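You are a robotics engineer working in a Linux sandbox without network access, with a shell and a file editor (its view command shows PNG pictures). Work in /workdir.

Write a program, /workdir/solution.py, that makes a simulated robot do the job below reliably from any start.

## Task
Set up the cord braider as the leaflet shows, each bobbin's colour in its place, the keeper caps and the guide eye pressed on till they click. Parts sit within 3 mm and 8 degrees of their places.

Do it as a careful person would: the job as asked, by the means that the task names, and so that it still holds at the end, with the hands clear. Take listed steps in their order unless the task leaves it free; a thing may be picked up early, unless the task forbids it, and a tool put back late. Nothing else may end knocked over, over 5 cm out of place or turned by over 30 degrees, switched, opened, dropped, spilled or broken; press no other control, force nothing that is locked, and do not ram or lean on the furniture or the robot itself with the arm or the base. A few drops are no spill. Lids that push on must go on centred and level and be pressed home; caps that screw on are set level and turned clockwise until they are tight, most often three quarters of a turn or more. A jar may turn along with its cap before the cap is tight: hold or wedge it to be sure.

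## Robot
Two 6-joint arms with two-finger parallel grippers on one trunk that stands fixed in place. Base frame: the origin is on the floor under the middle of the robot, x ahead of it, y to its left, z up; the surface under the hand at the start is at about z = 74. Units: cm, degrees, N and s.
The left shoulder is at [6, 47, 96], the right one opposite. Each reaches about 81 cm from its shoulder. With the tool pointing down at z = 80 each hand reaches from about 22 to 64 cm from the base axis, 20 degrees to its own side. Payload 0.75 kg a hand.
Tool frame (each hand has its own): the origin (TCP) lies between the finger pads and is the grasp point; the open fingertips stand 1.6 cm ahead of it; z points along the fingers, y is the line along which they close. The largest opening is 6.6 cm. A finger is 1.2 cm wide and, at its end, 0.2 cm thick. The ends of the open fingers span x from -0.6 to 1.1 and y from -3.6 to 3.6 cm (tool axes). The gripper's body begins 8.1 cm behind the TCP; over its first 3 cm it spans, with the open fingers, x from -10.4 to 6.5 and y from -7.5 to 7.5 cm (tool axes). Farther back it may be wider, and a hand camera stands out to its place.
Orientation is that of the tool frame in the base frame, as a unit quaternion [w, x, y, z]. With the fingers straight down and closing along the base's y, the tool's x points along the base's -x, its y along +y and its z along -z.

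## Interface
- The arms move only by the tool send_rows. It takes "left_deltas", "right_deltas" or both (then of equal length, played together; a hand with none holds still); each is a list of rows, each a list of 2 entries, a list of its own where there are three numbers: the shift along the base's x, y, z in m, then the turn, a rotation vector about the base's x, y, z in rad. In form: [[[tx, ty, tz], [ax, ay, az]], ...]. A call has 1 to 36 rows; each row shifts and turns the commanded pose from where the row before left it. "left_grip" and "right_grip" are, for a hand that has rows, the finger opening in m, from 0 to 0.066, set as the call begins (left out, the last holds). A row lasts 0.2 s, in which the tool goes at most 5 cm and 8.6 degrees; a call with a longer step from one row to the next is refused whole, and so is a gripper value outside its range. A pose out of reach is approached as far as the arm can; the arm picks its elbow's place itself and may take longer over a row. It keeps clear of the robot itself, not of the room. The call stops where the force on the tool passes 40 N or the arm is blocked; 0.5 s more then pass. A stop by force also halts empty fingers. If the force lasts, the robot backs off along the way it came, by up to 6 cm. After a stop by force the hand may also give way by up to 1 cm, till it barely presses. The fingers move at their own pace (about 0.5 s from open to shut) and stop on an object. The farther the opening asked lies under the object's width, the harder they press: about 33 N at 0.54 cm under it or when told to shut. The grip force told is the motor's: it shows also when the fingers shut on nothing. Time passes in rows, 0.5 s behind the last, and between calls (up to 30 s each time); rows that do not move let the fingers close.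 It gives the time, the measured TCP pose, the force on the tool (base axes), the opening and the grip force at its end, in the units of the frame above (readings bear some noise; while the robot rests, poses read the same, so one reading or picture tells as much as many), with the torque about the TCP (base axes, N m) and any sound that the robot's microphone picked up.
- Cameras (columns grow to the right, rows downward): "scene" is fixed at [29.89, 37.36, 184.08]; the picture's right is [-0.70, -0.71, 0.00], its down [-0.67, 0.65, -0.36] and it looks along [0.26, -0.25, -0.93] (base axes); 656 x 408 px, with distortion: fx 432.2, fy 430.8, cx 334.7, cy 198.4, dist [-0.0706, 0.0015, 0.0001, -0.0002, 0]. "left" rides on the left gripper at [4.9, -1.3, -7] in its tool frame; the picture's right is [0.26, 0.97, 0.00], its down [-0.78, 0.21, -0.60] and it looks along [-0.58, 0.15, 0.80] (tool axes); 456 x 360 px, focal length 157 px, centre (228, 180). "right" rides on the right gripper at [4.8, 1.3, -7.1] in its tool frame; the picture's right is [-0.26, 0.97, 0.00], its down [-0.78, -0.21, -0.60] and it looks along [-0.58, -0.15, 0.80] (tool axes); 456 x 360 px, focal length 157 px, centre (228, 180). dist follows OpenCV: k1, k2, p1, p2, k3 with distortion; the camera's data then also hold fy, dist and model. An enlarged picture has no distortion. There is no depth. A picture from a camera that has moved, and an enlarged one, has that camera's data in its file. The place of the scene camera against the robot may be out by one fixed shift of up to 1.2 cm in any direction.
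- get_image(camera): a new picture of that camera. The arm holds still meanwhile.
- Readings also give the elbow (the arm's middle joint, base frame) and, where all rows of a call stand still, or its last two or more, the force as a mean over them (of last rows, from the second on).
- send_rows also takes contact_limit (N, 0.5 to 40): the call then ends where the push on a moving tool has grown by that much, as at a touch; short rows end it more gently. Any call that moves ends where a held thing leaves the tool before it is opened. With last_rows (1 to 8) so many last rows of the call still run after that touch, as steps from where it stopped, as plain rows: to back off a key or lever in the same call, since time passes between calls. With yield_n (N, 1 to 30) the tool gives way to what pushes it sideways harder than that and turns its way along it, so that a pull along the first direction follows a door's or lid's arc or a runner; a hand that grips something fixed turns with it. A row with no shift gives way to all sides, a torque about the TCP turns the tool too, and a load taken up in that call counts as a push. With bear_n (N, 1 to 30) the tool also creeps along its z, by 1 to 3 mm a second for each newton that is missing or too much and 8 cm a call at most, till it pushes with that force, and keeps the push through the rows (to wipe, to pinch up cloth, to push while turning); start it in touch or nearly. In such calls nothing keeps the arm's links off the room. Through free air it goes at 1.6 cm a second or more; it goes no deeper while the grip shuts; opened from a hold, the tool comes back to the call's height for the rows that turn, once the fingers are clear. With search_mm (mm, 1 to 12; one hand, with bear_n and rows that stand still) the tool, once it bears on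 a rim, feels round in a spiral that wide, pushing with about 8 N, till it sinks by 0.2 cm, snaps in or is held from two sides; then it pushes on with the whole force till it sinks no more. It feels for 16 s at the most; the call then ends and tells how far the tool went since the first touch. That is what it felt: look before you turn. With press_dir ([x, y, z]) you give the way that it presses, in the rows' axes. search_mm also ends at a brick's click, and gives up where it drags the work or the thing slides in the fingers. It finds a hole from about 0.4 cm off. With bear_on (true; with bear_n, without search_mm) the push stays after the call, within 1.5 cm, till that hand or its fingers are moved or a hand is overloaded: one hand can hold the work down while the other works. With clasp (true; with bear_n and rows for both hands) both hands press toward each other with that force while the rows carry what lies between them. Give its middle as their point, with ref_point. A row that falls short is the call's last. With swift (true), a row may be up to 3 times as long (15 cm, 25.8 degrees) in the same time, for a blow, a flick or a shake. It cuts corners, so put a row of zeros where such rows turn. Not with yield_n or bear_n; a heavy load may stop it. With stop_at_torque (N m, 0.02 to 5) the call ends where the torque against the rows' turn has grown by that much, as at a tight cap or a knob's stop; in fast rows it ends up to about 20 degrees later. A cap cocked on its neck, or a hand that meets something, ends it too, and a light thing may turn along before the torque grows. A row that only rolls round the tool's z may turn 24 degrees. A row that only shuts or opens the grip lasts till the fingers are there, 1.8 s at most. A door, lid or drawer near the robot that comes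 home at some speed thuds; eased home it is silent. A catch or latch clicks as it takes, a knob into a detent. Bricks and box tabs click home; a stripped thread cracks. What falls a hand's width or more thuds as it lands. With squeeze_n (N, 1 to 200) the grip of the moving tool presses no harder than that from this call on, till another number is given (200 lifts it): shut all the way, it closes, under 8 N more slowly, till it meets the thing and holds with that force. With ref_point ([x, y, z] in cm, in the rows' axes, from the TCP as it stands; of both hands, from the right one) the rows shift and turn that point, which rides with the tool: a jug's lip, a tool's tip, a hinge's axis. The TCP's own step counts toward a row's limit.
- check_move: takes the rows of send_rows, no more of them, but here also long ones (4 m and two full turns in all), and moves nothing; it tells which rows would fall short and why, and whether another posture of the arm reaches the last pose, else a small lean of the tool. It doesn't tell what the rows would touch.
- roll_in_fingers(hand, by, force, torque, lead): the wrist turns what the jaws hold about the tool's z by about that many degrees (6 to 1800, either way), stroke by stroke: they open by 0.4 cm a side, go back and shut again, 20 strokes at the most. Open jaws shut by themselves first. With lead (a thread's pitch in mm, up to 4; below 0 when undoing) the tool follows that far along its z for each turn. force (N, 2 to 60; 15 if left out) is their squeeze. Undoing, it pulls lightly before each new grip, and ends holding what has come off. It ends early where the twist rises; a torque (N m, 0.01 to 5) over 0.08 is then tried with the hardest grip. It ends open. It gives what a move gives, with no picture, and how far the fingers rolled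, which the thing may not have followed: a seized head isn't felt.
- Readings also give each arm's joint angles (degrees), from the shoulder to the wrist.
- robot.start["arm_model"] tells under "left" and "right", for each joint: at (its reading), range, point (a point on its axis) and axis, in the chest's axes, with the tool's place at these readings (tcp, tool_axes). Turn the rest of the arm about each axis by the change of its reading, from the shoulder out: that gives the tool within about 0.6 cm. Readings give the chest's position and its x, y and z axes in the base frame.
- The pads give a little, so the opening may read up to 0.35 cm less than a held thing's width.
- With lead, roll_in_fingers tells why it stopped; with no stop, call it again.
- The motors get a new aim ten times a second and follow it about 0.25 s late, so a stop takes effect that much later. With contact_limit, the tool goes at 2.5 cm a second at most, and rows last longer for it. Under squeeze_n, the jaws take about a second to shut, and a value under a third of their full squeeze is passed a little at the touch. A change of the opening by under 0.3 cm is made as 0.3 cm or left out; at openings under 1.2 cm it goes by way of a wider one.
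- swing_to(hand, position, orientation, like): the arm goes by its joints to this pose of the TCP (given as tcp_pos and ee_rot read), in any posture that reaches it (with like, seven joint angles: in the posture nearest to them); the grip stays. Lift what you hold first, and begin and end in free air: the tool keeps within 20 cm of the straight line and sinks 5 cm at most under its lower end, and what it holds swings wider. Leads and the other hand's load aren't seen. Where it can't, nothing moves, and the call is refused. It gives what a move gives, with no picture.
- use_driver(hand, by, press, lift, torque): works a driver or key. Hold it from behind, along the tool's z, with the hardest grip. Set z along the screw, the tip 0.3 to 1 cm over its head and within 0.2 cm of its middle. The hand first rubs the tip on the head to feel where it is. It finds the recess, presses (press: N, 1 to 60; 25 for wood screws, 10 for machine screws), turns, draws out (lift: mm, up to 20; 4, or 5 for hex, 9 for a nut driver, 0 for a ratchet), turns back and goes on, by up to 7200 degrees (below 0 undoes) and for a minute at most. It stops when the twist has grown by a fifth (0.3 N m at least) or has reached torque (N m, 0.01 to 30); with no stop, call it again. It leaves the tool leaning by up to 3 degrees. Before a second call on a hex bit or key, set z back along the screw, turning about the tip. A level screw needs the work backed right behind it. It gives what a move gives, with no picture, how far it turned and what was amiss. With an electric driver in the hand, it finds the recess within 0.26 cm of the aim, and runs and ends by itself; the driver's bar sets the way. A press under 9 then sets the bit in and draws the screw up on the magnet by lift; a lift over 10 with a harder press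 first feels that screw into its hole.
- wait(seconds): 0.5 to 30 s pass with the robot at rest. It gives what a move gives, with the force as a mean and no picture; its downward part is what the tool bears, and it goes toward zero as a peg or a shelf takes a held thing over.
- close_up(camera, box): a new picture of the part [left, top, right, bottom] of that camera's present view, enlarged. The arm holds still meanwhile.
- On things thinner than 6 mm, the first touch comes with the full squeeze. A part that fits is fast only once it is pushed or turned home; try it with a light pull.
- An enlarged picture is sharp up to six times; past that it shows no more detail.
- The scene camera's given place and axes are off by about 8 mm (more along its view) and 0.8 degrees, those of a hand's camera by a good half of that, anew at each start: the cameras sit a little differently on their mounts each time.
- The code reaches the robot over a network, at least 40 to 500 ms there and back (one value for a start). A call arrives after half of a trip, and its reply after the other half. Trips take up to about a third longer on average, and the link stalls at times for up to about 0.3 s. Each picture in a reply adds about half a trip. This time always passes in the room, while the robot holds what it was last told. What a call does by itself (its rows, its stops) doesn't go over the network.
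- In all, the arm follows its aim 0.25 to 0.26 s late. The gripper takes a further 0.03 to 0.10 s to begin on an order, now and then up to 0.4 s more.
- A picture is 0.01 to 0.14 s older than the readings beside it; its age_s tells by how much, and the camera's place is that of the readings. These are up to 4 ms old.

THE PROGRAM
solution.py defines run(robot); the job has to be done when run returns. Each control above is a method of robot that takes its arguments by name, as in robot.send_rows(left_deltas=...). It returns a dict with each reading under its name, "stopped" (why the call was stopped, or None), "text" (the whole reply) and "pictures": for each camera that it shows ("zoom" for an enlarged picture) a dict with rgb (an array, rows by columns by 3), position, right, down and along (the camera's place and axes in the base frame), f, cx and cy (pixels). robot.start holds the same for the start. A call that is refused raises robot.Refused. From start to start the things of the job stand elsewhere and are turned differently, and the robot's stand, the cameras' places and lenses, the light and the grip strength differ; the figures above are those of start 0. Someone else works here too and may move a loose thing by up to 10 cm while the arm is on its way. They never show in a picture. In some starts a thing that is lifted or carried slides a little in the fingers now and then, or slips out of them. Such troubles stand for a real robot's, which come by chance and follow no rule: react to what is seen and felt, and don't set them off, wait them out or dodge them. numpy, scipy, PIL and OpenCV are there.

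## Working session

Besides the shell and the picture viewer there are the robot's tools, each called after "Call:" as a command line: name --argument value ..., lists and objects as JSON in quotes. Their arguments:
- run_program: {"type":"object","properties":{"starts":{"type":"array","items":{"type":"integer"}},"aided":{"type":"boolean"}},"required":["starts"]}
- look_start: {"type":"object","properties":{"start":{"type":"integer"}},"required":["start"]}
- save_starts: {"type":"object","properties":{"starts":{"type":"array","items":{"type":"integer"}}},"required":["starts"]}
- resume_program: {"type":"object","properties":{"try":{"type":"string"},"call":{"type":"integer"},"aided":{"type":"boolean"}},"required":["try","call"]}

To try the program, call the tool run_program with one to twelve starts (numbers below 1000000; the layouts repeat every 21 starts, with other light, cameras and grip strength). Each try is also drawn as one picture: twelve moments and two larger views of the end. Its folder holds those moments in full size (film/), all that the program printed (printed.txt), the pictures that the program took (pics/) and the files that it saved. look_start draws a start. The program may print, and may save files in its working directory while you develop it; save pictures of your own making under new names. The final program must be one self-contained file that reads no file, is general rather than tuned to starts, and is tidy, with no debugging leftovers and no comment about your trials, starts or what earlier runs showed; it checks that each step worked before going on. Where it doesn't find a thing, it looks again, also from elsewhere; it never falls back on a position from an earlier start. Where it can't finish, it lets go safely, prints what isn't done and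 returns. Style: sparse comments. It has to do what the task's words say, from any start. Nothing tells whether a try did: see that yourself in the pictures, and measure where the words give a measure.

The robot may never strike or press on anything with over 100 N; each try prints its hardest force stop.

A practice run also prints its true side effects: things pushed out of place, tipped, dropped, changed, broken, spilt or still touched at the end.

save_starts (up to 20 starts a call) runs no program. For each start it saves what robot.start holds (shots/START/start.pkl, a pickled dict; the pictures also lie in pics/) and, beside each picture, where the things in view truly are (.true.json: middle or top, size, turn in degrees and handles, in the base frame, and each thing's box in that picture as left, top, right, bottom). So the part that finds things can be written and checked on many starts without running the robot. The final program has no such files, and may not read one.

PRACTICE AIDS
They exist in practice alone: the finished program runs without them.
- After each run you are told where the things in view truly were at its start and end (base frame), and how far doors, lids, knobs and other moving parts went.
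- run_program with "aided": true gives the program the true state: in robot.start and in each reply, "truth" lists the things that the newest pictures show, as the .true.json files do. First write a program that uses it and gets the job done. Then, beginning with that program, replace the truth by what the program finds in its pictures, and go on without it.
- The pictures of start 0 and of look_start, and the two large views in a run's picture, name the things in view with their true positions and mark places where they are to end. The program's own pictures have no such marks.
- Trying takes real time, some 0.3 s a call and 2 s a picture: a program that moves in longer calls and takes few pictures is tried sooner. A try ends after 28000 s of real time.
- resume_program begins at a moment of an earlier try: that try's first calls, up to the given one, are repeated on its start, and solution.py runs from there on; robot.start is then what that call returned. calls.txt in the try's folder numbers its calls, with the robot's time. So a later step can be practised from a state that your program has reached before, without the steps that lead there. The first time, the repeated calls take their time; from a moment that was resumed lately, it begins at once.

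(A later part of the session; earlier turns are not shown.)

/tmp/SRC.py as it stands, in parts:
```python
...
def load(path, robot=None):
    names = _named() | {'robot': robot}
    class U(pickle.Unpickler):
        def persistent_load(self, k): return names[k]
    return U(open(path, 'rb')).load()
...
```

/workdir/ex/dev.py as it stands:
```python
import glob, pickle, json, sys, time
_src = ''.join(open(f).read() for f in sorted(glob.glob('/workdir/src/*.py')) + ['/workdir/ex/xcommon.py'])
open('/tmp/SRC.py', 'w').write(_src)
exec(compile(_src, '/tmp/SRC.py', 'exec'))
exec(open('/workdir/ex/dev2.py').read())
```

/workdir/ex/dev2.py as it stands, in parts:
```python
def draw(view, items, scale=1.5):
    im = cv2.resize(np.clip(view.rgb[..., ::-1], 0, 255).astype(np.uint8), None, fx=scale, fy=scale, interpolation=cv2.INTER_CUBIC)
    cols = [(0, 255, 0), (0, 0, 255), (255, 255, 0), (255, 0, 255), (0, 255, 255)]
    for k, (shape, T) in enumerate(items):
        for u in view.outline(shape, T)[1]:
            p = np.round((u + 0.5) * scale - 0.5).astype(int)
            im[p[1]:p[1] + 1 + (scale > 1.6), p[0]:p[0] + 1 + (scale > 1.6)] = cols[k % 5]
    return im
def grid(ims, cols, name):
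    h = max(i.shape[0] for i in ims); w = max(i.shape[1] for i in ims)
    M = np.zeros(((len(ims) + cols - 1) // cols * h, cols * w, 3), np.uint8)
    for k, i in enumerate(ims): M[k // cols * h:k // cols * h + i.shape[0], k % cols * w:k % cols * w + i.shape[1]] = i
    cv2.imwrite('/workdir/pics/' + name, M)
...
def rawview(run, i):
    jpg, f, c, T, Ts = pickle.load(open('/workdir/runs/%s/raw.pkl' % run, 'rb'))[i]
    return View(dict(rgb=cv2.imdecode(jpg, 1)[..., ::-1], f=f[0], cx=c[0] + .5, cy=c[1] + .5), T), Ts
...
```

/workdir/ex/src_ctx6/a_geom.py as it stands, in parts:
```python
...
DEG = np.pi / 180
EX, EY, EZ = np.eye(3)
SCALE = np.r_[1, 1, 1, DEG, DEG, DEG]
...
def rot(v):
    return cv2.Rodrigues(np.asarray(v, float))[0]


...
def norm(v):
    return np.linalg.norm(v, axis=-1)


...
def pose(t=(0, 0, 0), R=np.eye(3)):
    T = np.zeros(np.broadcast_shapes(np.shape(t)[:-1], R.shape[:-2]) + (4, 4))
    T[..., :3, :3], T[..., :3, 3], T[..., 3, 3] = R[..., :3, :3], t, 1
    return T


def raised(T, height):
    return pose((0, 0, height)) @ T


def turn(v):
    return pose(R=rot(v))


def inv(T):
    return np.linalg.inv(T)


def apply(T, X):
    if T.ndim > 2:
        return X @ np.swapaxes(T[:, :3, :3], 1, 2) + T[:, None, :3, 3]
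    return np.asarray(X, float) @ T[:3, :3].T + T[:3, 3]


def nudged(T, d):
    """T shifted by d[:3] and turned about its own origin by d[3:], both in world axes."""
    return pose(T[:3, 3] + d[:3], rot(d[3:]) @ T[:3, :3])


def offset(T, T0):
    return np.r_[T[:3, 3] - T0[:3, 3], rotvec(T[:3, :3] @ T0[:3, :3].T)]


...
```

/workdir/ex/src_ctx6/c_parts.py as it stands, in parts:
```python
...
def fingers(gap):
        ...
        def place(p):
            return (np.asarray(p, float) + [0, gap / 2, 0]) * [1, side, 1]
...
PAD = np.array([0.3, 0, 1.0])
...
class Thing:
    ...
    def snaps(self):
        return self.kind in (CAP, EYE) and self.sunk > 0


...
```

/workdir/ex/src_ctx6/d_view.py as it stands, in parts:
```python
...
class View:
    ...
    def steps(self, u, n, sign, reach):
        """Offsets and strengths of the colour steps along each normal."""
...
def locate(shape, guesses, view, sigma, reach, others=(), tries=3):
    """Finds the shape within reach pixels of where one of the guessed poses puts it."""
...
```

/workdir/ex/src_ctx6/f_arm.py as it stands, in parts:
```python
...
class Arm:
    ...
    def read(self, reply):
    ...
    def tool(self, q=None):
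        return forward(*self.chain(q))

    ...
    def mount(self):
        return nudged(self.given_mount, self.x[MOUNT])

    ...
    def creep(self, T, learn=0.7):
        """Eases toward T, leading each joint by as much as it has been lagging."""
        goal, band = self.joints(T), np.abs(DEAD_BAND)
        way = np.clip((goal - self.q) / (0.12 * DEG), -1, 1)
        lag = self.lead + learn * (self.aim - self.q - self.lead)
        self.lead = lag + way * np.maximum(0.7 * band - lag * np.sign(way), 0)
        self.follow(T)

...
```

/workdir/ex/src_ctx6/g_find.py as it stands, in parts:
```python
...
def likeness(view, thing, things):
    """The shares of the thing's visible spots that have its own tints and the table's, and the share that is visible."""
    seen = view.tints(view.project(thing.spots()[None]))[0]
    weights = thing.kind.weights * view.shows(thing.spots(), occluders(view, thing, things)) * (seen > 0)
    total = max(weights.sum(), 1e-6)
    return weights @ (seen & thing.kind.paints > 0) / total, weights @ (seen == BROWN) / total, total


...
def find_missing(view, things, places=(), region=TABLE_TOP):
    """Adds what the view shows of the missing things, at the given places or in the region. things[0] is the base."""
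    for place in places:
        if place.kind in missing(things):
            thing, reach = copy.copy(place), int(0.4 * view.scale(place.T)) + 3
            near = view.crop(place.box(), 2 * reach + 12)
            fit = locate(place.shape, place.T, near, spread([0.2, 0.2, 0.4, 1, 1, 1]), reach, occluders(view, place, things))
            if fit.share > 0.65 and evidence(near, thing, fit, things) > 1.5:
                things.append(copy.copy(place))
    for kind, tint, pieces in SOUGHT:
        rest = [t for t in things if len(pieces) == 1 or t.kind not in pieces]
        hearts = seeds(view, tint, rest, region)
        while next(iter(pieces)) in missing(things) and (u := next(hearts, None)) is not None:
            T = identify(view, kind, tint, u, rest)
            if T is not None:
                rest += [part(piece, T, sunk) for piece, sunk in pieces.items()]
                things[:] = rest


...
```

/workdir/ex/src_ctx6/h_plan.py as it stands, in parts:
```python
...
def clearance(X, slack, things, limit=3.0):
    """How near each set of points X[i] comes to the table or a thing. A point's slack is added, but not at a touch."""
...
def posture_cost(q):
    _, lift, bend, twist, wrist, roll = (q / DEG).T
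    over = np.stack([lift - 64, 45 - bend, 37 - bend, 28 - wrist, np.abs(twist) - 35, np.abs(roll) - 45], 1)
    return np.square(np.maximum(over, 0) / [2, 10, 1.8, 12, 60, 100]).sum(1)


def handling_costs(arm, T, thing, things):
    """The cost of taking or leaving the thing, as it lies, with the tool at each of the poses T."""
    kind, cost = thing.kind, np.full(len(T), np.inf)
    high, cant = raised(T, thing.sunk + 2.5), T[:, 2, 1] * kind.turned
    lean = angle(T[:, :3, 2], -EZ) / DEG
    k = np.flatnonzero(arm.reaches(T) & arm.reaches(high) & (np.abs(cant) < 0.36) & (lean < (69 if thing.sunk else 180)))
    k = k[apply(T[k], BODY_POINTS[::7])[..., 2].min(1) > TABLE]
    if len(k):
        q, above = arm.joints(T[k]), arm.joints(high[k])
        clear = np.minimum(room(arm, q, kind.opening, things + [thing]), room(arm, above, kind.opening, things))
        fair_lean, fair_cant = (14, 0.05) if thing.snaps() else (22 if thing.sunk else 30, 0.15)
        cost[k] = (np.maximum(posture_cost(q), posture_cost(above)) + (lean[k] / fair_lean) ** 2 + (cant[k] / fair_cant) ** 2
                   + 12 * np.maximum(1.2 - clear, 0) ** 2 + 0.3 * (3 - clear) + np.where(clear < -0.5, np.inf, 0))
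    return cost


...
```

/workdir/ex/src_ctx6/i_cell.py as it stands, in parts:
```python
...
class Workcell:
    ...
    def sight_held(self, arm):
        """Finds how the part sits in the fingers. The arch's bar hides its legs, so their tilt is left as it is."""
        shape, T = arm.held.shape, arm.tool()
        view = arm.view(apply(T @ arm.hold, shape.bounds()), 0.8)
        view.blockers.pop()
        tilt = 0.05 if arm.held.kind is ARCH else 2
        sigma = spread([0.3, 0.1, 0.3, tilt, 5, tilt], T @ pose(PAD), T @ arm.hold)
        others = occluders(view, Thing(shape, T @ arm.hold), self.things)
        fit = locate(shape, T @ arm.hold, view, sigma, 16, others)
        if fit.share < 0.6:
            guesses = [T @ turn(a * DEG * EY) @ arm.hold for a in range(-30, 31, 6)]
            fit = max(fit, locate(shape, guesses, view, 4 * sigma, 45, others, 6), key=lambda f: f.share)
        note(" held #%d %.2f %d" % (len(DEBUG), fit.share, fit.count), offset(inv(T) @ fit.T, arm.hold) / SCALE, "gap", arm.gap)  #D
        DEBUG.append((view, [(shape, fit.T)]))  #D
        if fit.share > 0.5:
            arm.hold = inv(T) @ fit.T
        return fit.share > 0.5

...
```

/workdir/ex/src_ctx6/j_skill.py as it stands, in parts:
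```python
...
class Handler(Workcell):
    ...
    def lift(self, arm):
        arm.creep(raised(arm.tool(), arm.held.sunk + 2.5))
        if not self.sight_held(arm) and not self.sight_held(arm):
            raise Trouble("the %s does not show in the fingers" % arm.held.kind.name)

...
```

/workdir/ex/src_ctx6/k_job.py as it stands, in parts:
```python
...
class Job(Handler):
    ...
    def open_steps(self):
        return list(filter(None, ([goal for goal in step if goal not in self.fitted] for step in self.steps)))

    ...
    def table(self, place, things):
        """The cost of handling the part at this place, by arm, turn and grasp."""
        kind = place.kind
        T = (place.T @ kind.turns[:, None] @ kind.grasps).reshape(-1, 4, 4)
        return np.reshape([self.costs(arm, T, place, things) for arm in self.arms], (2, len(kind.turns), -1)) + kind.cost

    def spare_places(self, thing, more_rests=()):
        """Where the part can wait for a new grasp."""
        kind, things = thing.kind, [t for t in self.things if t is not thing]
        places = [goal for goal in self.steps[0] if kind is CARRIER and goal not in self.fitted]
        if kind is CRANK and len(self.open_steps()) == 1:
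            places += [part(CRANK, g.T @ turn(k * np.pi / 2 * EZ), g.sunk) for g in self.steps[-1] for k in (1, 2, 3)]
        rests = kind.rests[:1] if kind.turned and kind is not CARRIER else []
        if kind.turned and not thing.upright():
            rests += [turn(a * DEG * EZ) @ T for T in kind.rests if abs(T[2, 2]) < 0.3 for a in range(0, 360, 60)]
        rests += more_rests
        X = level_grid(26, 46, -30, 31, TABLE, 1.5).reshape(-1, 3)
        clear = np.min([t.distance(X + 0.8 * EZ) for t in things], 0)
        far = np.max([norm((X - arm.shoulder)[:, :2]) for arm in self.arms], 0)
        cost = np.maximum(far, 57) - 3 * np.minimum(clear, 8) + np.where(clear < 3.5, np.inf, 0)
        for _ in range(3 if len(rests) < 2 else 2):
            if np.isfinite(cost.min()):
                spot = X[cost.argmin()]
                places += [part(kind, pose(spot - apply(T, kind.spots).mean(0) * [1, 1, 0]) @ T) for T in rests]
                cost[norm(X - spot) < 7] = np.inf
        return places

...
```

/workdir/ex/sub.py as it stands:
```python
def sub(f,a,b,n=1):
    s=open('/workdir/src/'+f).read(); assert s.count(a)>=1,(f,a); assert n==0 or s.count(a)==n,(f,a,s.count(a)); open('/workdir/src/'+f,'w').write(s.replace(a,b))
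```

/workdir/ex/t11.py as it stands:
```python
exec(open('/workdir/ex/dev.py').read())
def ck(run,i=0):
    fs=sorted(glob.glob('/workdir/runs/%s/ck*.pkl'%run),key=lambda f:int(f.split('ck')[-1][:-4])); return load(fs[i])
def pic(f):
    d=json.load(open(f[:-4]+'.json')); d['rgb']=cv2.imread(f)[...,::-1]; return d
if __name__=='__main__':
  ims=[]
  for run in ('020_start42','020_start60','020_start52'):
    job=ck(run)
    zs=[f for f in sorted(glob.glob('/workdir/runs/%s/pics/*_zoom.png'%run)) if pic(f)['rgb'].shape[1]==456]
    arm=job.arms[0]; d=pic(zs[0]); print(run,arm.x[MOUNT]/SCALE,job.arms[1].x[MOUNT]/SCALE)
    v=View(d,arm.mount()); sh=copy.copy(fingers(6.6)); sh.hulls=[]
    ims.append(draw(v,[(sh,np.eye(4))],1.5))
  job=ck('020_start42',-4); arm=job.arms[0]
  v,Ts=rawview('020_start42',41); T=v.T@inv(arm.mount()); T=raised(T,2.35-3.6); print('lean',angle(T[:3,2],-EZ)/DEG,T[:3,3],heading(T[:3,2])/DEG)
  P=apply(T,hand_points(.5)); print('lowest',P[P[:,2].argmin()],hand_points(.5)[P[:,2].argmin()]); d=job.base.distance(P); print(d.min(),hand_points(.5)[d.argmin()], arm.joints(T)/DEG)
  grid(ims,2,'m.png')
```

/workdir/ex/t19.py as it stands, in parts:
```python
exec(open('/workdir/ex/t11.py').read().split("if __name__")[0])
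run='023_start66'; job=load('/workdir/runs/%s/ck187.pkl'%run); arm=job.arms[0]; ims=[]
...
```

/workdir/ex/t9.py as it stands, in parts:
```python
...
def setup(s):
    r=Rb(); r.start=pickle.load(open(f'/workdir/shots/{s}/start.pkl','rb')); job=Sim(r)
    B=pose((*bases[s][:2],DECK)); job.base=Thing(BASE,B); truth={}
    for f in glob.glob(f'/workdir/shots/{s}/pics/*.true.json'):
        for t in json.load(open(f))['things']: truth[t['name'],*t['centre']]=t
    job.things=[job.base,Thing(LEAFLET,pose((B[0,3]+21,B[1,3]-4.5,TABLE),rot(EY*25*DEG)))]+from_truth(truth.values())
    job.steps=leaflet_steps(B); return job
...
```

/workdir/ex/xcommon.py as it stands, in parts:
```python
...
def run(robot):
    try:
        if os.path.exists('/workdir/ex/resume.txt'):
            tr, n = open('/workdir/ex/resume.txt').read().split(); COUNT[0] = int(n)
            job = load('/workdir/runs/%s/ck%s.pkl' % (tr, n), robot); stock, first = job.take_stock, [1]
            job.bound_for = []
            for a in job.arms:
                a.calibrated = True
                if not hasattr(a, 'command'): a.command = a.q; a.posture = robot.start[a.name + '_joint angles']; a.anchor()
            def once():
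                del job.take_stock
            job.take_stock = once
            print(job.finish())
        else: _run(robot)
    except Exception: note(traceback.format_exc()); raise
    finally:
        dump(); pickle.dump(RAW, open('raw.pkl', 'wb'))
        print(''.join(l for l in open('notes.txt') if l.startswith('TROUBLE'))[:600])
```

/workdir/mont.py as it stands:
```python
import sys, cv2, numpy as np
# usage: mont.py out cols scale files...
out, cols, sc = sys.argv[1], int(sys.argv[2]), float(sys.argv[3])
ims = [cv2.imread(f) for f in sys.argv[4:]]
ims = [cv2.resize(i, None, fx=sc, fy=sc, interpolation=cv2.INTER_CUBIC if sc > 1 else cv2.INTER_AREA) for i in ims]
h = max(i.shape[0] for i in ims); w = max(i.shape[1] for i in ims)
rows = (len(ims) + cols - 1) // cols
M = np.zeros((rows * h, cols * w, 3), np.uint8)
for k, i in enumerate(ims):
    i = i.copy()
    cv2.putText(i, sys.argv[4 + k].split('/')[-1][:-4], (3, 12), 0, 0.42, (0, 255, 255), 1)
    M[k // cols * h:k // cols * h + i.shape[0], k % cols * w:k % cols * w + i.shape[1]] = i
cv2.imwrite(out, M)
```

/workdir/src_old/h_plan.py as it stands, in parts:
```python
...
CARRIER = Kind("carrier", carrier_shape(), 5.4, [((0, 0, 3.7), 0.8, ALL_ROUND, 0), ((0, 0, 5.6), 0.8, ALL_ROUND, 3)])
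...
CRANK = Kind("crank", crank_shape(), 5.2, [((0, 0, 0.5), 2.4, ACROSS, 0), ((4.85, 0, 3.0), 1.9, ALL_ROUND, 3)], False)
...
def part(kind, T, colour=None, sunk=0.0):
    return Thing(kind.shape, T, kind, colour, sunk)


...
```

View /workdir/pics/m.png

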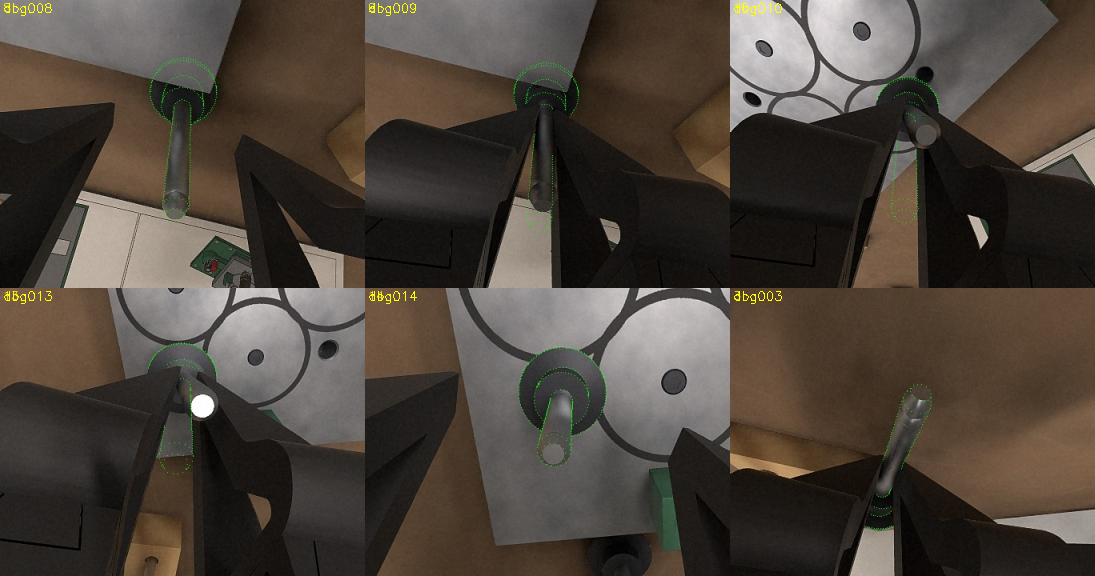

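```bash
cd /workdir; grep -v "^    go" runs/023_start96/notes.txt | sed -n '/^[a-z]* crank/,+24p' | head -26 | cut -c1-150; cat ex/t9.py; cat ex/sim.py
```

```text
right crank [ 58.68 -11.6   75.92] -> [48.98  4.11 77.95] lean 20 t 1593.2
 sight #111 0.84 387 own 0.66 [ 0.07  0.16  0.21 -0.13  0.16  0.36]
 sight #112 0.79 348 own 0.60 [-0.07 -0.02 -0.08  0.15 -0.02 -0.18]
 sight #113 0.73 353 own 0.53 [ 0.06  0.01  0.1   0.18 -0.05 -0.1 ]
 at grasp [ 0.05 -0.   -0.15  0.06 -0.25 -0.25]
 gap 1.81 1.9
 held #114 0.67 159 [-0.04  0.05 -0.03 -0.09 -0.67 -0.22] gap 1.81
 base 0.96 351 [ 0.08 -0.05 -0.04 -0.28  0.07 -0.04]
 held #115 0.68 158 [-0.08 -0.15 -0.24  1.65 -2.09  0.73] gap 1.81
 base 0.95 309 [-0.   -0.01 -0.02 -0.15  0.16  0.01]
 held #116 0.72 157 [-0.    0.01 -0.03 -0.16 -0.22 -0.02] gap 1.81
   creep [-0.11  0.09  4.33] rot 0.4 aim [-0.07  0.02 -1.18] F [-4.05 -6.92 -1.05] gap 1.81
   creep [-0.04  0.2   3.62] rot 0.6 aim [ 0.08 -0.53 -1.82] F [-1.61 -2.5   0.38] gap 1.81
   creep [-0.24  0.14  2.7 ] rot 0.5 aim [ 0.29 -0.63 -1.66] F [-6.1  -8.6   0.04] gap 1.81
   creep [0.06 0.01 2.66] rot 0.2 aim [ 0.37 -0.39 -0.28] F [-2.2  -2.29 -1.92] gap 1.78
   enter [0.24 0.18 1.66] rot 0.8 aim [-0.01 -0.61 -1.17] F [5.13 9.39 2.68] gap 1.78
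   enter [-0.33 -0.36  1.21] rot 1.3 aim [ 0.04 -0.57 -1.49] F [-2.57 -4.23 -0.03] gap 1.78
   home [-0.23 -0.23  0.08] rot 0.5 aim [-0.09 -0.75 -2.06] F [-0.1   0.65  3.26] gap 1.78
   relaxed [-0.33 -0.41  0.04] rot 1.2 aim [ 0.03 -0.54 -1.31] F [-3.69 -5.3   0.24] gap 1.78
 base 0.96 414 [ 0.04  0.08  0.02 -0.01 -0.09  0.07]
 sight #117 0.19 361 own 0.00 [-0.33 -0.21 -0.03 -0.32  0.26  0.72]
TROUBLE the crank is not where it was t 1663.8
LOOK 9 missing [] tipped [] t 1672.9
CK 758
cost 15.3
right crank [ 57.88 -14.1   75.98] -> [48.98  4.11 77.95] lean 28 t 1672.9
# routes of the last three steps only
exec(open('/workdir/ex/sim.py').read().split("for s in map")[0])
def setup(s):
    r=Rb(); r.start=pickle.load(open(f'/workdir/shots/{s}/start.pkl','rb')); job=Sim(r)
    B=pose((*bases[s][:2],DECK)); job.base=Thing(BASE,B); truth={}
    for f in glob.glob(f'/workdir/shots/{s}/pics/*.true.json'):
        for t in json.load(open(f))['things']: truth[t['name'],*t['centre']]=t
    job.things=[job.base,Thing(LEAFLET,pose((B[0,3]+21,B[1,3]-4.5,TABLE),rot(EY*25*DEG)))]+from_truth(truth.values())
    job.steps=leaflet_steps(B); return job
if __name__=='__main__':
  for s in map(int,sys.argv[1:]):
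    job=setup(s); out=[]
    for i,goals in enumerate(job.steps):
        parts=job.parts_for(goals)
        if i in (3,5) and parts:
            c,t,moves=job.route(parts[0],goals[0]); k=t.kind
            out.append('%s at %s yaw %.0f cost %.1f '%(k.name,t.T[:2,3].round(),heading(t.T[:3,0])/DEG,c)+' '.join('%s[x%.0f lean%.0f cant%.0f]'%(a.name[0],apply(k.grasps[g],PAD)[0],angle(k.grasps[g][:3,2],-EZ)/DEG,np.arcsin(k.grasps[g][2,1])/DEG) for a,_,g,p in moves))
        job.things=[t for t in job.things if t not in parts]+goals
        for g in goals: job.fitted[g]=g
    print(s,job.base.T[:2,3].round(),' | '.join(out),flush=True)
# offline check of the planning: python ex/sim.py starts...
exec(open('/workdir/ex/dev.py').read())
bases=pickle.load(open('/workdir/ex/bases.pkl','rb')); bases[5]=(49,13,0); bases[15]=(49.5,8.7,0)
LINE=[]
def note(*a):
    if a[0] in ('left','right'): LINE.append('%s:%s%s'%(a[0][0].upper(),a[1].split()[-1][:4],'' if a[4][2]>76.5 else '>tbl'))
    elif str(a[0]).startswith('cost'): LINE.append('|'+a[0][5:-2])
    elif a[0] in ('rake',' shove'): LINE.append(str(a))
    elif a[0]=='TROUBLE': LINE.append('\n  TROUBLE %s\n'%a[1])
def checkpoint(job): pass
_take=Handler.take; _leave=Handler.leave
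def info(job,arm,T,place):
    q=arm.joints(T[None]); c=job.costs(arm,T[None],place,job.things)[0]
    if c>6 or place.kind in (CAP,EYE) and place.sunk and angle(T[:3,2],-EZ)>35*DEG: LINE.append('[%.0f: at %.0f,%.0f lean %.0f elbow %.0f clear %.1f]'%(c,*place.T[:2,3],angle(T[:3,2],-EZ)/DEG,q[0,2]/DEG,room(arm,q,place.kind.opening,job.things+[place,job.stand()])[0]))
def take(self,arm,thing,k,g): info(self,arm,thing.T@thing.kind.turns[k]@thing.kind.grasps[g],thing); _take(self,arm,thing,k,g)
def leave(self,arm,place,goal): info(self,arm,goal,place); return _leave(self,arm,place,goal)
Handler.take=take; Handler.leave=leave
def state(*a): pass
def send(self,path,gap=None):
    self.q=np.array(path[-1]); self.aim=self.q.copy()
    if not np.isfinite(path).all(): print('NAN')
    if gap is not None: self.gap=gap or WIDTH[0]-.1
Arm.send=send; WIDTH=[0]
def creep(self,T,learn=0): self.send(self.line(T))
Arm.creep=creep
class Sim(Job):
    def take(self,arm,thing,k,g): WIDTH[0]=thing.kind.width[g]; super().take(arm,thing,k,g)
    def sight(self,arm,thing,T,doubt): return T
    def sight_base(self,*a): return True
    def sight_held(self,*a): return True
    def moved(self): return []
    def check(self): pass
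    def press(self,*a): self.link.clicks+=1
    def take_stock(self): self.clear_hands()
    def sight_legs(self,*a): pass
    def look_at(self,*a):
        r=super().look_at(*a)
        if r is None: LINE.append('NO-OBSERVER')
        return r
PATIENCE=3
class Rb: pass
for s in map(int,sys.argv[1:]):
    t0=time.time(); LINE.clear(); r=Rb(); r.start=pickle.load(open(f'/workdir/shots/{s}/start.pkl','rb')); job=Sim(r)
    B=pose((*bases[s][:2],DECK)); job.base=Thing(BASE,B); truth={}
    for f in glob.glob(f'/workdir/shots/{s}/pics/*.true.json'):
        for t in json.load(open(f))['things']: truth[t['name'],*t['centre']]=t
    job.things=[job.base,Thing(LEAFLET,pose((B[0,3]+21,B[1,3]-4.5,TABLE),rot(EY*25*DEG)))]+from_truth(truth.values())
    if not any(t.kind is CARRIER_HOLDER for t in job.things): job.things.append(part(CARRIER_HOLDER,pose((B[0,3]-9,B[1,3]+26,TABLE),rot(EZ*np.pi/2))))
    job.steps=leaflet_steps(B); miss=[k.name for k in missing(job.things)]
    res=job.finish()
    if res: LINE.append(str([(t.kind.name,t.T[:2,3].round()) for t in job.things if t.kind and t not in job.fitted.values()]))
    print(s,B[:2,3],miss or '','%.0fs'%(time.time()-t0),res or 'OK',' '.join(LINE),flush=True)
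```

```bash
cd /workdir; python mont.py pics/m.png 3 0.8 runs/023_start96/dbg11{3,4,6}.jpg; timeout 550 python ex/t9.py $(seq 0 19) 2>&1 | sed 's/guide arch.*| //' | cut -c1-140
```

```text
0 [54. 16.] crank at [ 66. -15.] yaw -92 cost 18.2 r[x5 lean36 cant0]
1 [54.  8.] crank at [ 58. -25.] yaw -69 cost 11.0 r[x0 lean32 cant0]
2 [50. -2.] crank at [ 57. -33.] yaw -94 cost 11.0 r[x0 lean32 cant0]
3 [50.  2.] crank at [ 55. -33.] yaw -97 cost 11.0 r[x0 lean32 cant0]
4 [49.  3.] crank at [ 53. -29.] yaw -100 cost 11.0 r[x0 lean32 cant0]
5 [49. 13.] crank at [64. -6.] yaw -99 cost 15.5 r[x5 lean28 cant0]
6 [49.  7.] crank at [ 63. -27.] yaw -105 cost 11.1 r[x0 lean32 cant0]
7 [50. 11.] crank at [ 55. -20.] yaw -87 cost 11.0 r[x0 lean32 cant0]
8 [50.  4.] crank at [ 55. -30.] yaw -106 cost 11.0 r[x0 lean32 cant0]
9 [48. 14.] crank at [ 59. -18.] yaw -103 cost 11.2 r[x0 lean32 cant0]
10 [49. -7.] crank at [ 63. -40.] yaw -71 cost 12.2 r[x5 lean4 cant0]
11 [52.  0.] crank at [ 55. -26.] yaw -91 cost 11.1 r[x0 lean32 cant0]
12 [49. 22.] crank at [ 59. -10.] yaw -105 cost 14.3 r[x5 lean24 cant0]
13 [49.  2.] crank at [ 58. -29.] yaw -90 cost 11.0 r[x0 lean32 cant0]
14 [48.  3.] crank at [ 54. -26.] yaw -78 cost 10.9 r[x0 lean32 cant0]
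15 [50.  9.] crank at [ 63. -22.] yaw -89 cost 12.8 r[x0 lean32 cant0]
16 [49.  1.] crank at [ 59. -34.] yaw -77 cost 10.9 r[x0 lean32 cant0]
17 [54.  7.] crank at [ 63. -24.] yaw -90 cost 11.2 r[x0 lean32 cant0]
18 [49. -6.] crank at [ 56. -42.] yaw -117 cost 11.0 r[x0 lean32 cant0]
19 [53.  2.] crank at [ 62. -33.] yaw -57 cost 12.7 r[x5 lean8 cant0]
```

View /workdir/pics/m.png

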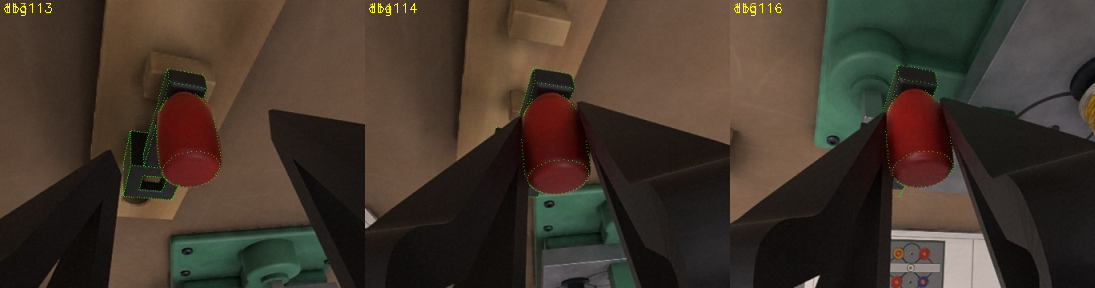

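```bash
cd /workdir; ls runs/023_start64 | grep -v "^dbg\|^ck\|look" | head -20; cat > ex/t20.py <<'E'
exec(open('/workdir/ex/t9.py').read().split("if __name__")[0])
rng=np.random.default_rng(0); out={}
for s in range(20):
    job=setup(s); row=[]
    for t in job.things:
        if t.loose and not t.sunk:
            c=t.T[:3,3]+[0,0,1]; a=rng.uniform(0,6.28,400); d=rng.uniform(4,10,400)
            X=c+np.c_[d*np.cos(a),d*np.sin(a),0*a]
            far=np.min([norm(X-arm.shoulder) for arm in job.arms],0)
            d0=min(norm(c-arm.shoulder) for arm in job.arms)
            out.setdefault(t.kind.name.split()[-1],[]).append(((far>78).mean(),d0))
            if d0>69: row.append('%s(%.0f,%.0f)%.0f'%(t.kind.name.split()[-1][:3],*c[:2],d0))
    print(s,*row)
for k,v in out.items(): print(k,len(v),np.mean(v,0),np.max(v,0))
E
python ex/t20.py; grep -h "^\(left\|right\) guide eye" runs/023_start64/notes.txt
```

```text
calls.txt
film
film.png
notes.txt
pics
printed.txt
raw.pkl
solution.py
0
1 eye(64,-10)72
2 car(63,0)77 cap(66,-18)70 eye(63,-10)71
3 car(69,25)69 cap(62,2)75 cap(65,-11)72
4 bob(73,-28)72
5 bob(64,5)75
6 bob(64,-13)70 eye(59,-4)71
7 bob(66,3)77 cap(62,-9)70 eye(62,9)71
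8 bob(70,-31)70 cap(66,-13)73
9
10
11 car(60,6)72 bob(64,-11)72 car(61,12)69
12 bob(62,5)73
13 car(66,12)72
14 bob(64,-5)75 car(65,9)74 cap(64,-16)69
15 bob(63,-10)71 car(72,40)69
16 bob(63,-9)72 car(58,4)71
17 bob(70,-24)72
18 cap(72,-34)70
19 bob(66,-19)69
carrier 80 [ 0.01 51.68] [ 0.24 76.84]
bobbin 80 [ 0.02 53.05] [ 0.37 77.24]
cap 80 [ 0.01 52.11] [ 0.19 74.56]
eye 20 [ 0.02 57.55] [ 0.12 72.35]
right guide eye [65.18 -9.22 74.03] -> [33.51 -1.49 74.  ] lean 33 t 1204.5
```

```bash
cd /workdir; cat > /tmp/e.py <<'E'
exec(open('/workdir/ex/sub.py').read())
sub('i_cell.py','''        if fit.share < 0.6:
            guesses = [T @ turn(a * DEG * EY) @ arm.hold for a in range(-30, 31, 6)]
            fit = max(fit, locate(shape, guesses, view, 4 * sigma, 45, others, 6), key=lambda f: f.share)
''','''        if fit.share < 0.8:
            swings = T @ pose(PAD) @ np.array([turn(a * DEG * EY) for a in range(-40, 41, 4)]) @ pose(-PAD) @ arm.hold
            slipped = locate(shape, [raised(swings, -drop) for drop in np.arange(5) / 2], view, 2 * sigma, 15, others, 10)
            fit = slipped if slipped.share > fit.share + 0.05 else fit
''')
sub('i_cell.py','''"""Finds how the part sits in the fingers. The arch's bar hides its legs, so their tilt is left as it is."""''','''"""Finds how the part now sits in the fingers. The arch's bar hides its legs, so their tilt is left as it is."""''')
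E
python /tmp/e.py; ./build.sh; cat ex/dev.py | head -12; cat > ex/t21.py <<'E'
# replays sight_held on the stored pictures
exec(open('/workdir/ex/t11.py').read().split("if __name__")[0])
import re
def note(*a): pass
ims=[]; least=float(sys.argv[1])
for run in sys.argv[2:]:
    ck_=None
    for line in open('/workdir/runs/%s/notes.txt'%run):
        if line.startswith('CK'): ck_=line.split()[1]
        m=re.match(r'(left|right) ([a-z ]+) \[(.*?)\]',line)
        if m: side,name,at=m[1],m[2],np.array(m[3].split(),float)
        m=re.match(r' held #(\d+) (\S+) (\d+) \[(.*)\] gap (\S+)',line)
        if m and ck_ and float(m[2])<least:
            job=load('/workdir/runs/%s/ck%s.pkl'%(run,ck_)); arm=job.arms[side=='right']
            v,(F,)=rawview(run,int(m[1])); T=v.T@inv(arm.mount()); d=np.array(m[4].split(),float)*SCALE
            th=min((t for t in job.things if t.kind and t.kind.name==name),key=lambda t:norm(t.T[:3,3]-at)); job.things.remove(th)
            arm.held,arm.hold,arm.gap=th,nudged(inv(T)@F,-d),float(m[5]); h0=arm.hold
            v.blockers=[(fingers(round(arm.gap,1)),inv(arm.mount())),None]
            arm.tool=lambda q=None:T; arm.view=lambda *a:v
            res=[]; note=lambda *a:res.append(a); t0=time.time(); job.sight_held(arm)
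            e=offset(arm.hold,inv(T)@F)/SCALE
            if norm(e[:3])>.25 or norm(e[3:])>3:
                print(run[4:],name,m[1],m[2],'->',res[0][0].split()[2],offset(arm.hold,h0)/SCALE,'%.1fs'%(time.time()-t0)); im=draw(v,[(th.shape,T@arm.hold)],.6); cv2.putText(im,run[-2:]+' '+m[1],(3,14),0,.5,(0,255,255)); ims.append(im)
grid(ims,5,'m.png')
E
timeout 570 python ex/t21.py 0.8 023_start{64,66,84,93,96,98}
```

```text
import glob, pickle, json, sys, time
_src = ''.join(open(f).read() for f in sorted(glob.glob('/workdir/src/*.py')) + ['/workdir/ex/xcommon.py'])
open('/tmp/SRC.py', 'w').write(_src)
exec(compile(_src, '/tmp/SRC.py', 'exec'))
exec(open('/workdir/ex/dev2.py').read())
start64 guide arch 96 0.70 -> 0.69 [ 0.08  0.09 -0.11 -0.04 -2.16  0.05] 1.5s
start66 guide eye 3 0.79 -> 0.73 [ -1.75  -0.37   1.83   7.49 -36.97  -4.81] 1.3s
start66 guide eye 5 0.78 -> 0.64 [ -2.03   0.63   2.71  12.36 -46.95   3.09] 1.6s
start66 guide eye 11 0.78 -> 0.51 [ -0.94   0.55   0.98   4.09 -20.18   1.  ] 1.5s
start66 guide eye 13 0.76 -> 0.56 [-0.3  -0.04  0.45 -0.36  0.52  0.86] 1.6s
start66 guide eye 15 0.78 -> 0.64 [ -2.3    0.88   2.91   9.49 -50.87   5.69] 1.5s
start66 carrier 33 0.63 -> 0.79 [-0.69  0.05  0.95 -0.43 -0.14 -0.38] 1.3s
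start66 carrier 34 0.61 -> 0.71 [ -0.6    0.08   0.56  -0.78 -10.7    0.03] 1.3s
start66 carrier 35 0.61 -> 0.72 [ 0.53  0.18  2.62  0.28 18.8  -1.41] 1.1s
start84 carrier 9 0.60 -> 0.84 [-0.56 -0.02  0.   -0.01 -7.9  -0.08] 1.5s
start84 carrier 10 0.57 -> 0.90 [ -2.12   0.04  -0.18  -1.06 -30.76  -1.31] 1.7s
start84 carrier 11 0.64 -> 0.63 [-0.03 -0.01 -0.12 -0.36 -1.78  0.19] 1.7s
start93 guide eye 107 0.61 -> 0.60 [-0.02  0.03  0.01 -1.18 -0.68 -0.66] 1.3s
start93 guide eye 108 0.66 -> 0.59 [-0.08  0.1  -0.08 -2.75 -3.59 -1.2 ] 1.3s
start93 guide eye 109 0.62 -> 0.57 [ 0.01 -0.   -0.    0.14  0.38  0.09] 1.3s
start93 guide eye 110 0.61 -> 0.71 [-0.36 -0.13  0.11  2.13 -8.82  1.5 ] 1.3s
```

View /workdir/pics/m.png

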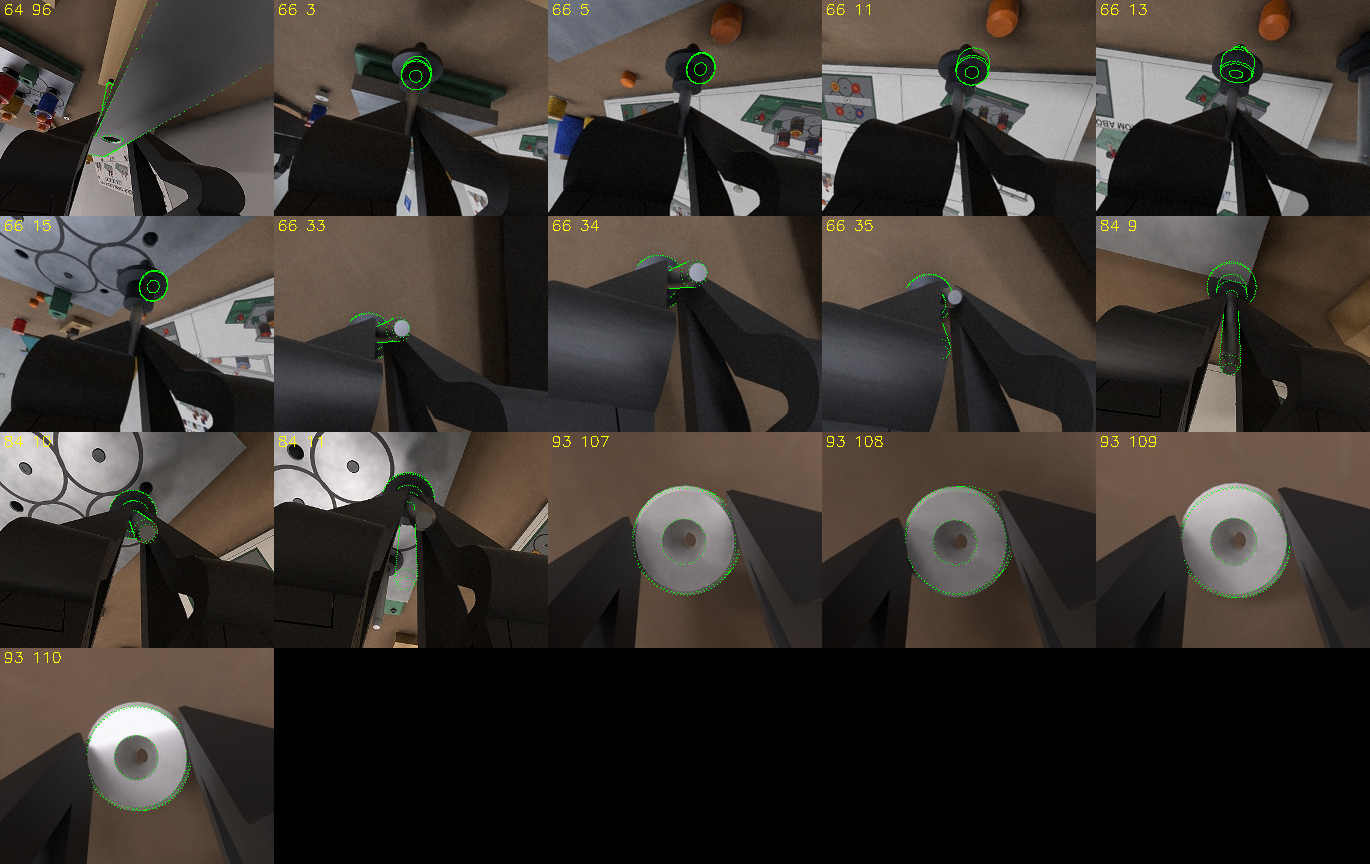

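```bash
cd /workdir; cat > /tmp/e.py <<'E'
exec(open('/workdir/ex/sub.py').read())
sub('i_cell.py','''slipped.share > fit.share + 0.05 else fit''','''slipped.share > np.clip(0.75, fit.share + 0.05, fit.share + 0.15) else fit''')
sub('h_plan.py','''(lean < (69 if thing.sunk else 180)))''','''(lean < (76 if thing.sunk else 180)))''')
sub('h_plan.py','''        fair_lean, fair_cant = (14, 0.05) if thing.snaps() else (22 if thing.sunk else 30, 0.15)
        cost[k] = (np.maximum(posture_cost(q), posture_cost(above)) + (lean[k] / fair_lean) ** 2 + (cant[k] / fair_cant) ** 2
                   + 12 * np.maximum(1.2 - clear, 0) ** 2 + 0.3 * (3 - clear) + np.where(clear < -0.5, np.inf, 0))
''','''        fair_lean, fair_cant = (14, 0.05) if thing.snaps() else (22 if thing.sunk else 30, 0.15)
        awkward = (lean[k] / fair_lean) ** 2 + (cant[k] / fair_cant) ** 2 + (thing.sunk > 0) * np.maximum(lean[k] - 66, 0) ** 2
        tight = 12 * np.maximum(1.2 - clear, 0) ** 2 + 0.3 * (3 - clear) + np.where(clear < -0.5, np.inf, 0)
        cost[k] = np.maximum(posture_cost(q), posture_cost(above)) + awkward + tight
''')
sub('j_skill.py','''        arm.creep(raised(arm.tool(), arm.held.sunk + 2.5))
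        if not self''','''        """Raises the part, first drawing it out from under whatever overhangs it."""
        T, ways = arm.tool(), [d * rot(a * DEG * EZ)[:, 0] for d in (0, 1, 2) for a in range(0, 360, 30)]
        if not arm.held.sunk:
            points = apply(T @ arm.hold, arm.held.kind.points)
            swept = np.vstack([points + h * EZ for h in np.arange(1, 5, 0.5)])
            clear = clearance(np.array(ways)[:, None] + swept, np.zeros(len(swept)), self.things, 0.7)
            way = ways[np.argmax(clear - 0.25 * norm(ways))]
            if way.any():
                note(" draw out", way, clear[0], clear.max())  #D
                arm.creep(T := pose(way + 0.2 * EZ) @ T)
        arm.creep(raised(T, arm.held.sunk + 2.5))
        if not self''')
sub('k_job.py','''        T = (place.T @ kind.turns[:, None] @ kind.grasps).reshape(-1, 4, 4)
        return np.reshape([self.costs(arm, T, place, things) for arm in self.arms], (2, len(kind.turns), -1)) + kind.cost
''','''        T = (place.T @ kind.turns[:, None] @ kind.grasps).reshape(-1, 4, 4)
        costs = np.reshape([self.costs(arm, T, place, things) for arm in self.arms], (2, len(kind.turns), -1))
        # Held by its knob, the crank can swivel, which is good enough only for carrying it.
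        return costs + kind.cost * (12 if place in self.steps[-1] else 1)
''')
sub('k_job.py','''        if kind is CRANK and len(self.open_steps()) == 1:
            places += [part(CRANK, g.T @ turn(k * np.pi / 2 * EZ), g.sunk) for g in self.steps[-1] for k in (1, 2, 3)]
        rests = kind.rests[:1] if kind.turned and kind is not CARRIER else []
''','''        rests = kind.rests[:1] if kind.turned and kind is not CARRIER else []
        if kind is CRANK:
            rests += [turn(a * DEG * EZ) @ kind.rests[0] for a in range(0, 360, 30)]
''')
sub('g_find.py','''            if T is not None:
                rest +=''','''            if T is not None and (len(pieces) == 1 or likeness(view, part(next(iter(pieces)), T), rest)[0] > 0.4):
                rest +=''')
E
python /tmp/e.py; ./build.sh; timeout 550 python ex/t9.py 0 5 10 12 19 15 1 2>&1 | sed 's/guide arch.*| //' | cut -c1-140; cat ex/d1.py
```

```text
0 [54. 16.] crank at [ 66. -15.] yaw -92 cost 30.9 r[x5 lean24 cant0] r[x0 lean40 cant0]
5 [49. 13.] crank at [64. -6.] yaw -99 cost 29.8 r[x5 lean28 cant0] r[x0 lean32 cant0]
10 [49. -7.] crank at [ 63. -40.] yaw -71 cost 14.0 r[x0 lean28 cant0]
12 [49. 22.] crank at [ 59. -10.] yaw -105 cost 24.0 r[x0 lean20 cant0] l[x0 lean32 cant0]
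19 [53.  2.] crank at [ 62. -33.] yaw -57 cost 20.8 r[x0 lean4 cant0] r[x0 lean32 cant0]
15 [50.  9.] crank at [ 63. -22.] yaw -89 cost 12.8 r[x0 lean32 cant0]
1 [54.  8.] crank at [ 58. -25.] yaw -69 cost 11.0 r[x0 lean32 cant0]
exec(open('/workdir/ex/dev.py').read())
import sys,time
ims=[]; crops=[]
for name,v,B,truth in surveys(sys.argv[1]):
    t0=time.time(); things=[Thing(BASE,B)]; things+=find_leaflet(v,B); LOGS.clear()
    find_missing(v,things)
    P=np.array([t['centre'] for t in truth]); mid=np.array([t.box().mean(0) for t in things[2:] if t.loose]); d=mid[:,None]-P; j=norm(d).argmin(1); e=d[np.arange(len(j)),j]; e-=np.median(e,0)
    print(name,'%.0fs'%(time.time()-t0),'fits',len(LOGS),'missing',[k.name for k in missing(things)],'maxerr %.2f'%norm(e).max(),[(t.kind.name,round(np.degrees(np.arccos(t.T[2,2])))) for t in things[2:] if t.T[2,2]<.98],flush=True)
    if len(sys.argv)>2:
        for l in LOGS:
            if l[2]>.5 and l[5]>.3 and l[6] and (l[2]<.8 or l[7]>.1) and not (l[0]=='keeper cap' and l[1][2,2]<.5): print('  ',l[0],l[1][:3,3].round(1),round(l[1][2,2],1),np.round(l[2:],2))
    for t in things[2:]:
        if t.T[2,2]<.9: crops.append(cv2.resize(draw(v.crop(t.box(),12),[(t.shape,t.T)],2),None,fx=1,fy=1))
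    v.rgb=draw(v,[(t.shape if t.shape is not LEAFLET else Shape().box((0,-21,0),(.1,21,29.7)),t.T) for t in things[1:]],1)[...,::-1].astype(np.float32)
    X=level_grid(18,85,-68,66,TABLE,0.1)[::-1,::-1]; ims.append(cv2.resize(sample(v.rgb,v.project(X))[...,::-1].astype(np.uint8),None,fx=.5,fy=.5,interpolation=cv2.INTER_AREA))
grid(ims[:8],2,'m.png')
if crops: grid(crops,4,'c.png')
```

```bash
cd /workdir; timeout 570 python ex/d1.py '*' 2>&1 | cut -c1-150
```

```text
015_start15 14s fits 59 missing [] maxerr 0.58 []
016_start21 10s fits 43 missing [] maxerr 2.06 [('carrier', 99)]
016_start25 10s fits 44 missing [] maxerr 0.42 []
016_start30 12s fits 59 missing [] maxerr 0.46 [('carrier', 101)]
016_start31 9s fits 79 missing [] maxerr 0.23 [('carrier', 99), ('guide eye', 90)]
016_start33 33s fits 116 missing ['carrier'] maxerr 0.46 [('carrier', 51)]
016_start35 10s fits 46 missing [] maxerr 0.24 []
016_start39 8s fits 40 missing [] maxerr 1.46 []
016_start49 12s fits 48 missing [] maxerr 1.57 []
016_start53 12s fits 81 missing [] maxerr 0.69 []
016_start69 8s fits 43 missing [] maxerr 0.19 []
```

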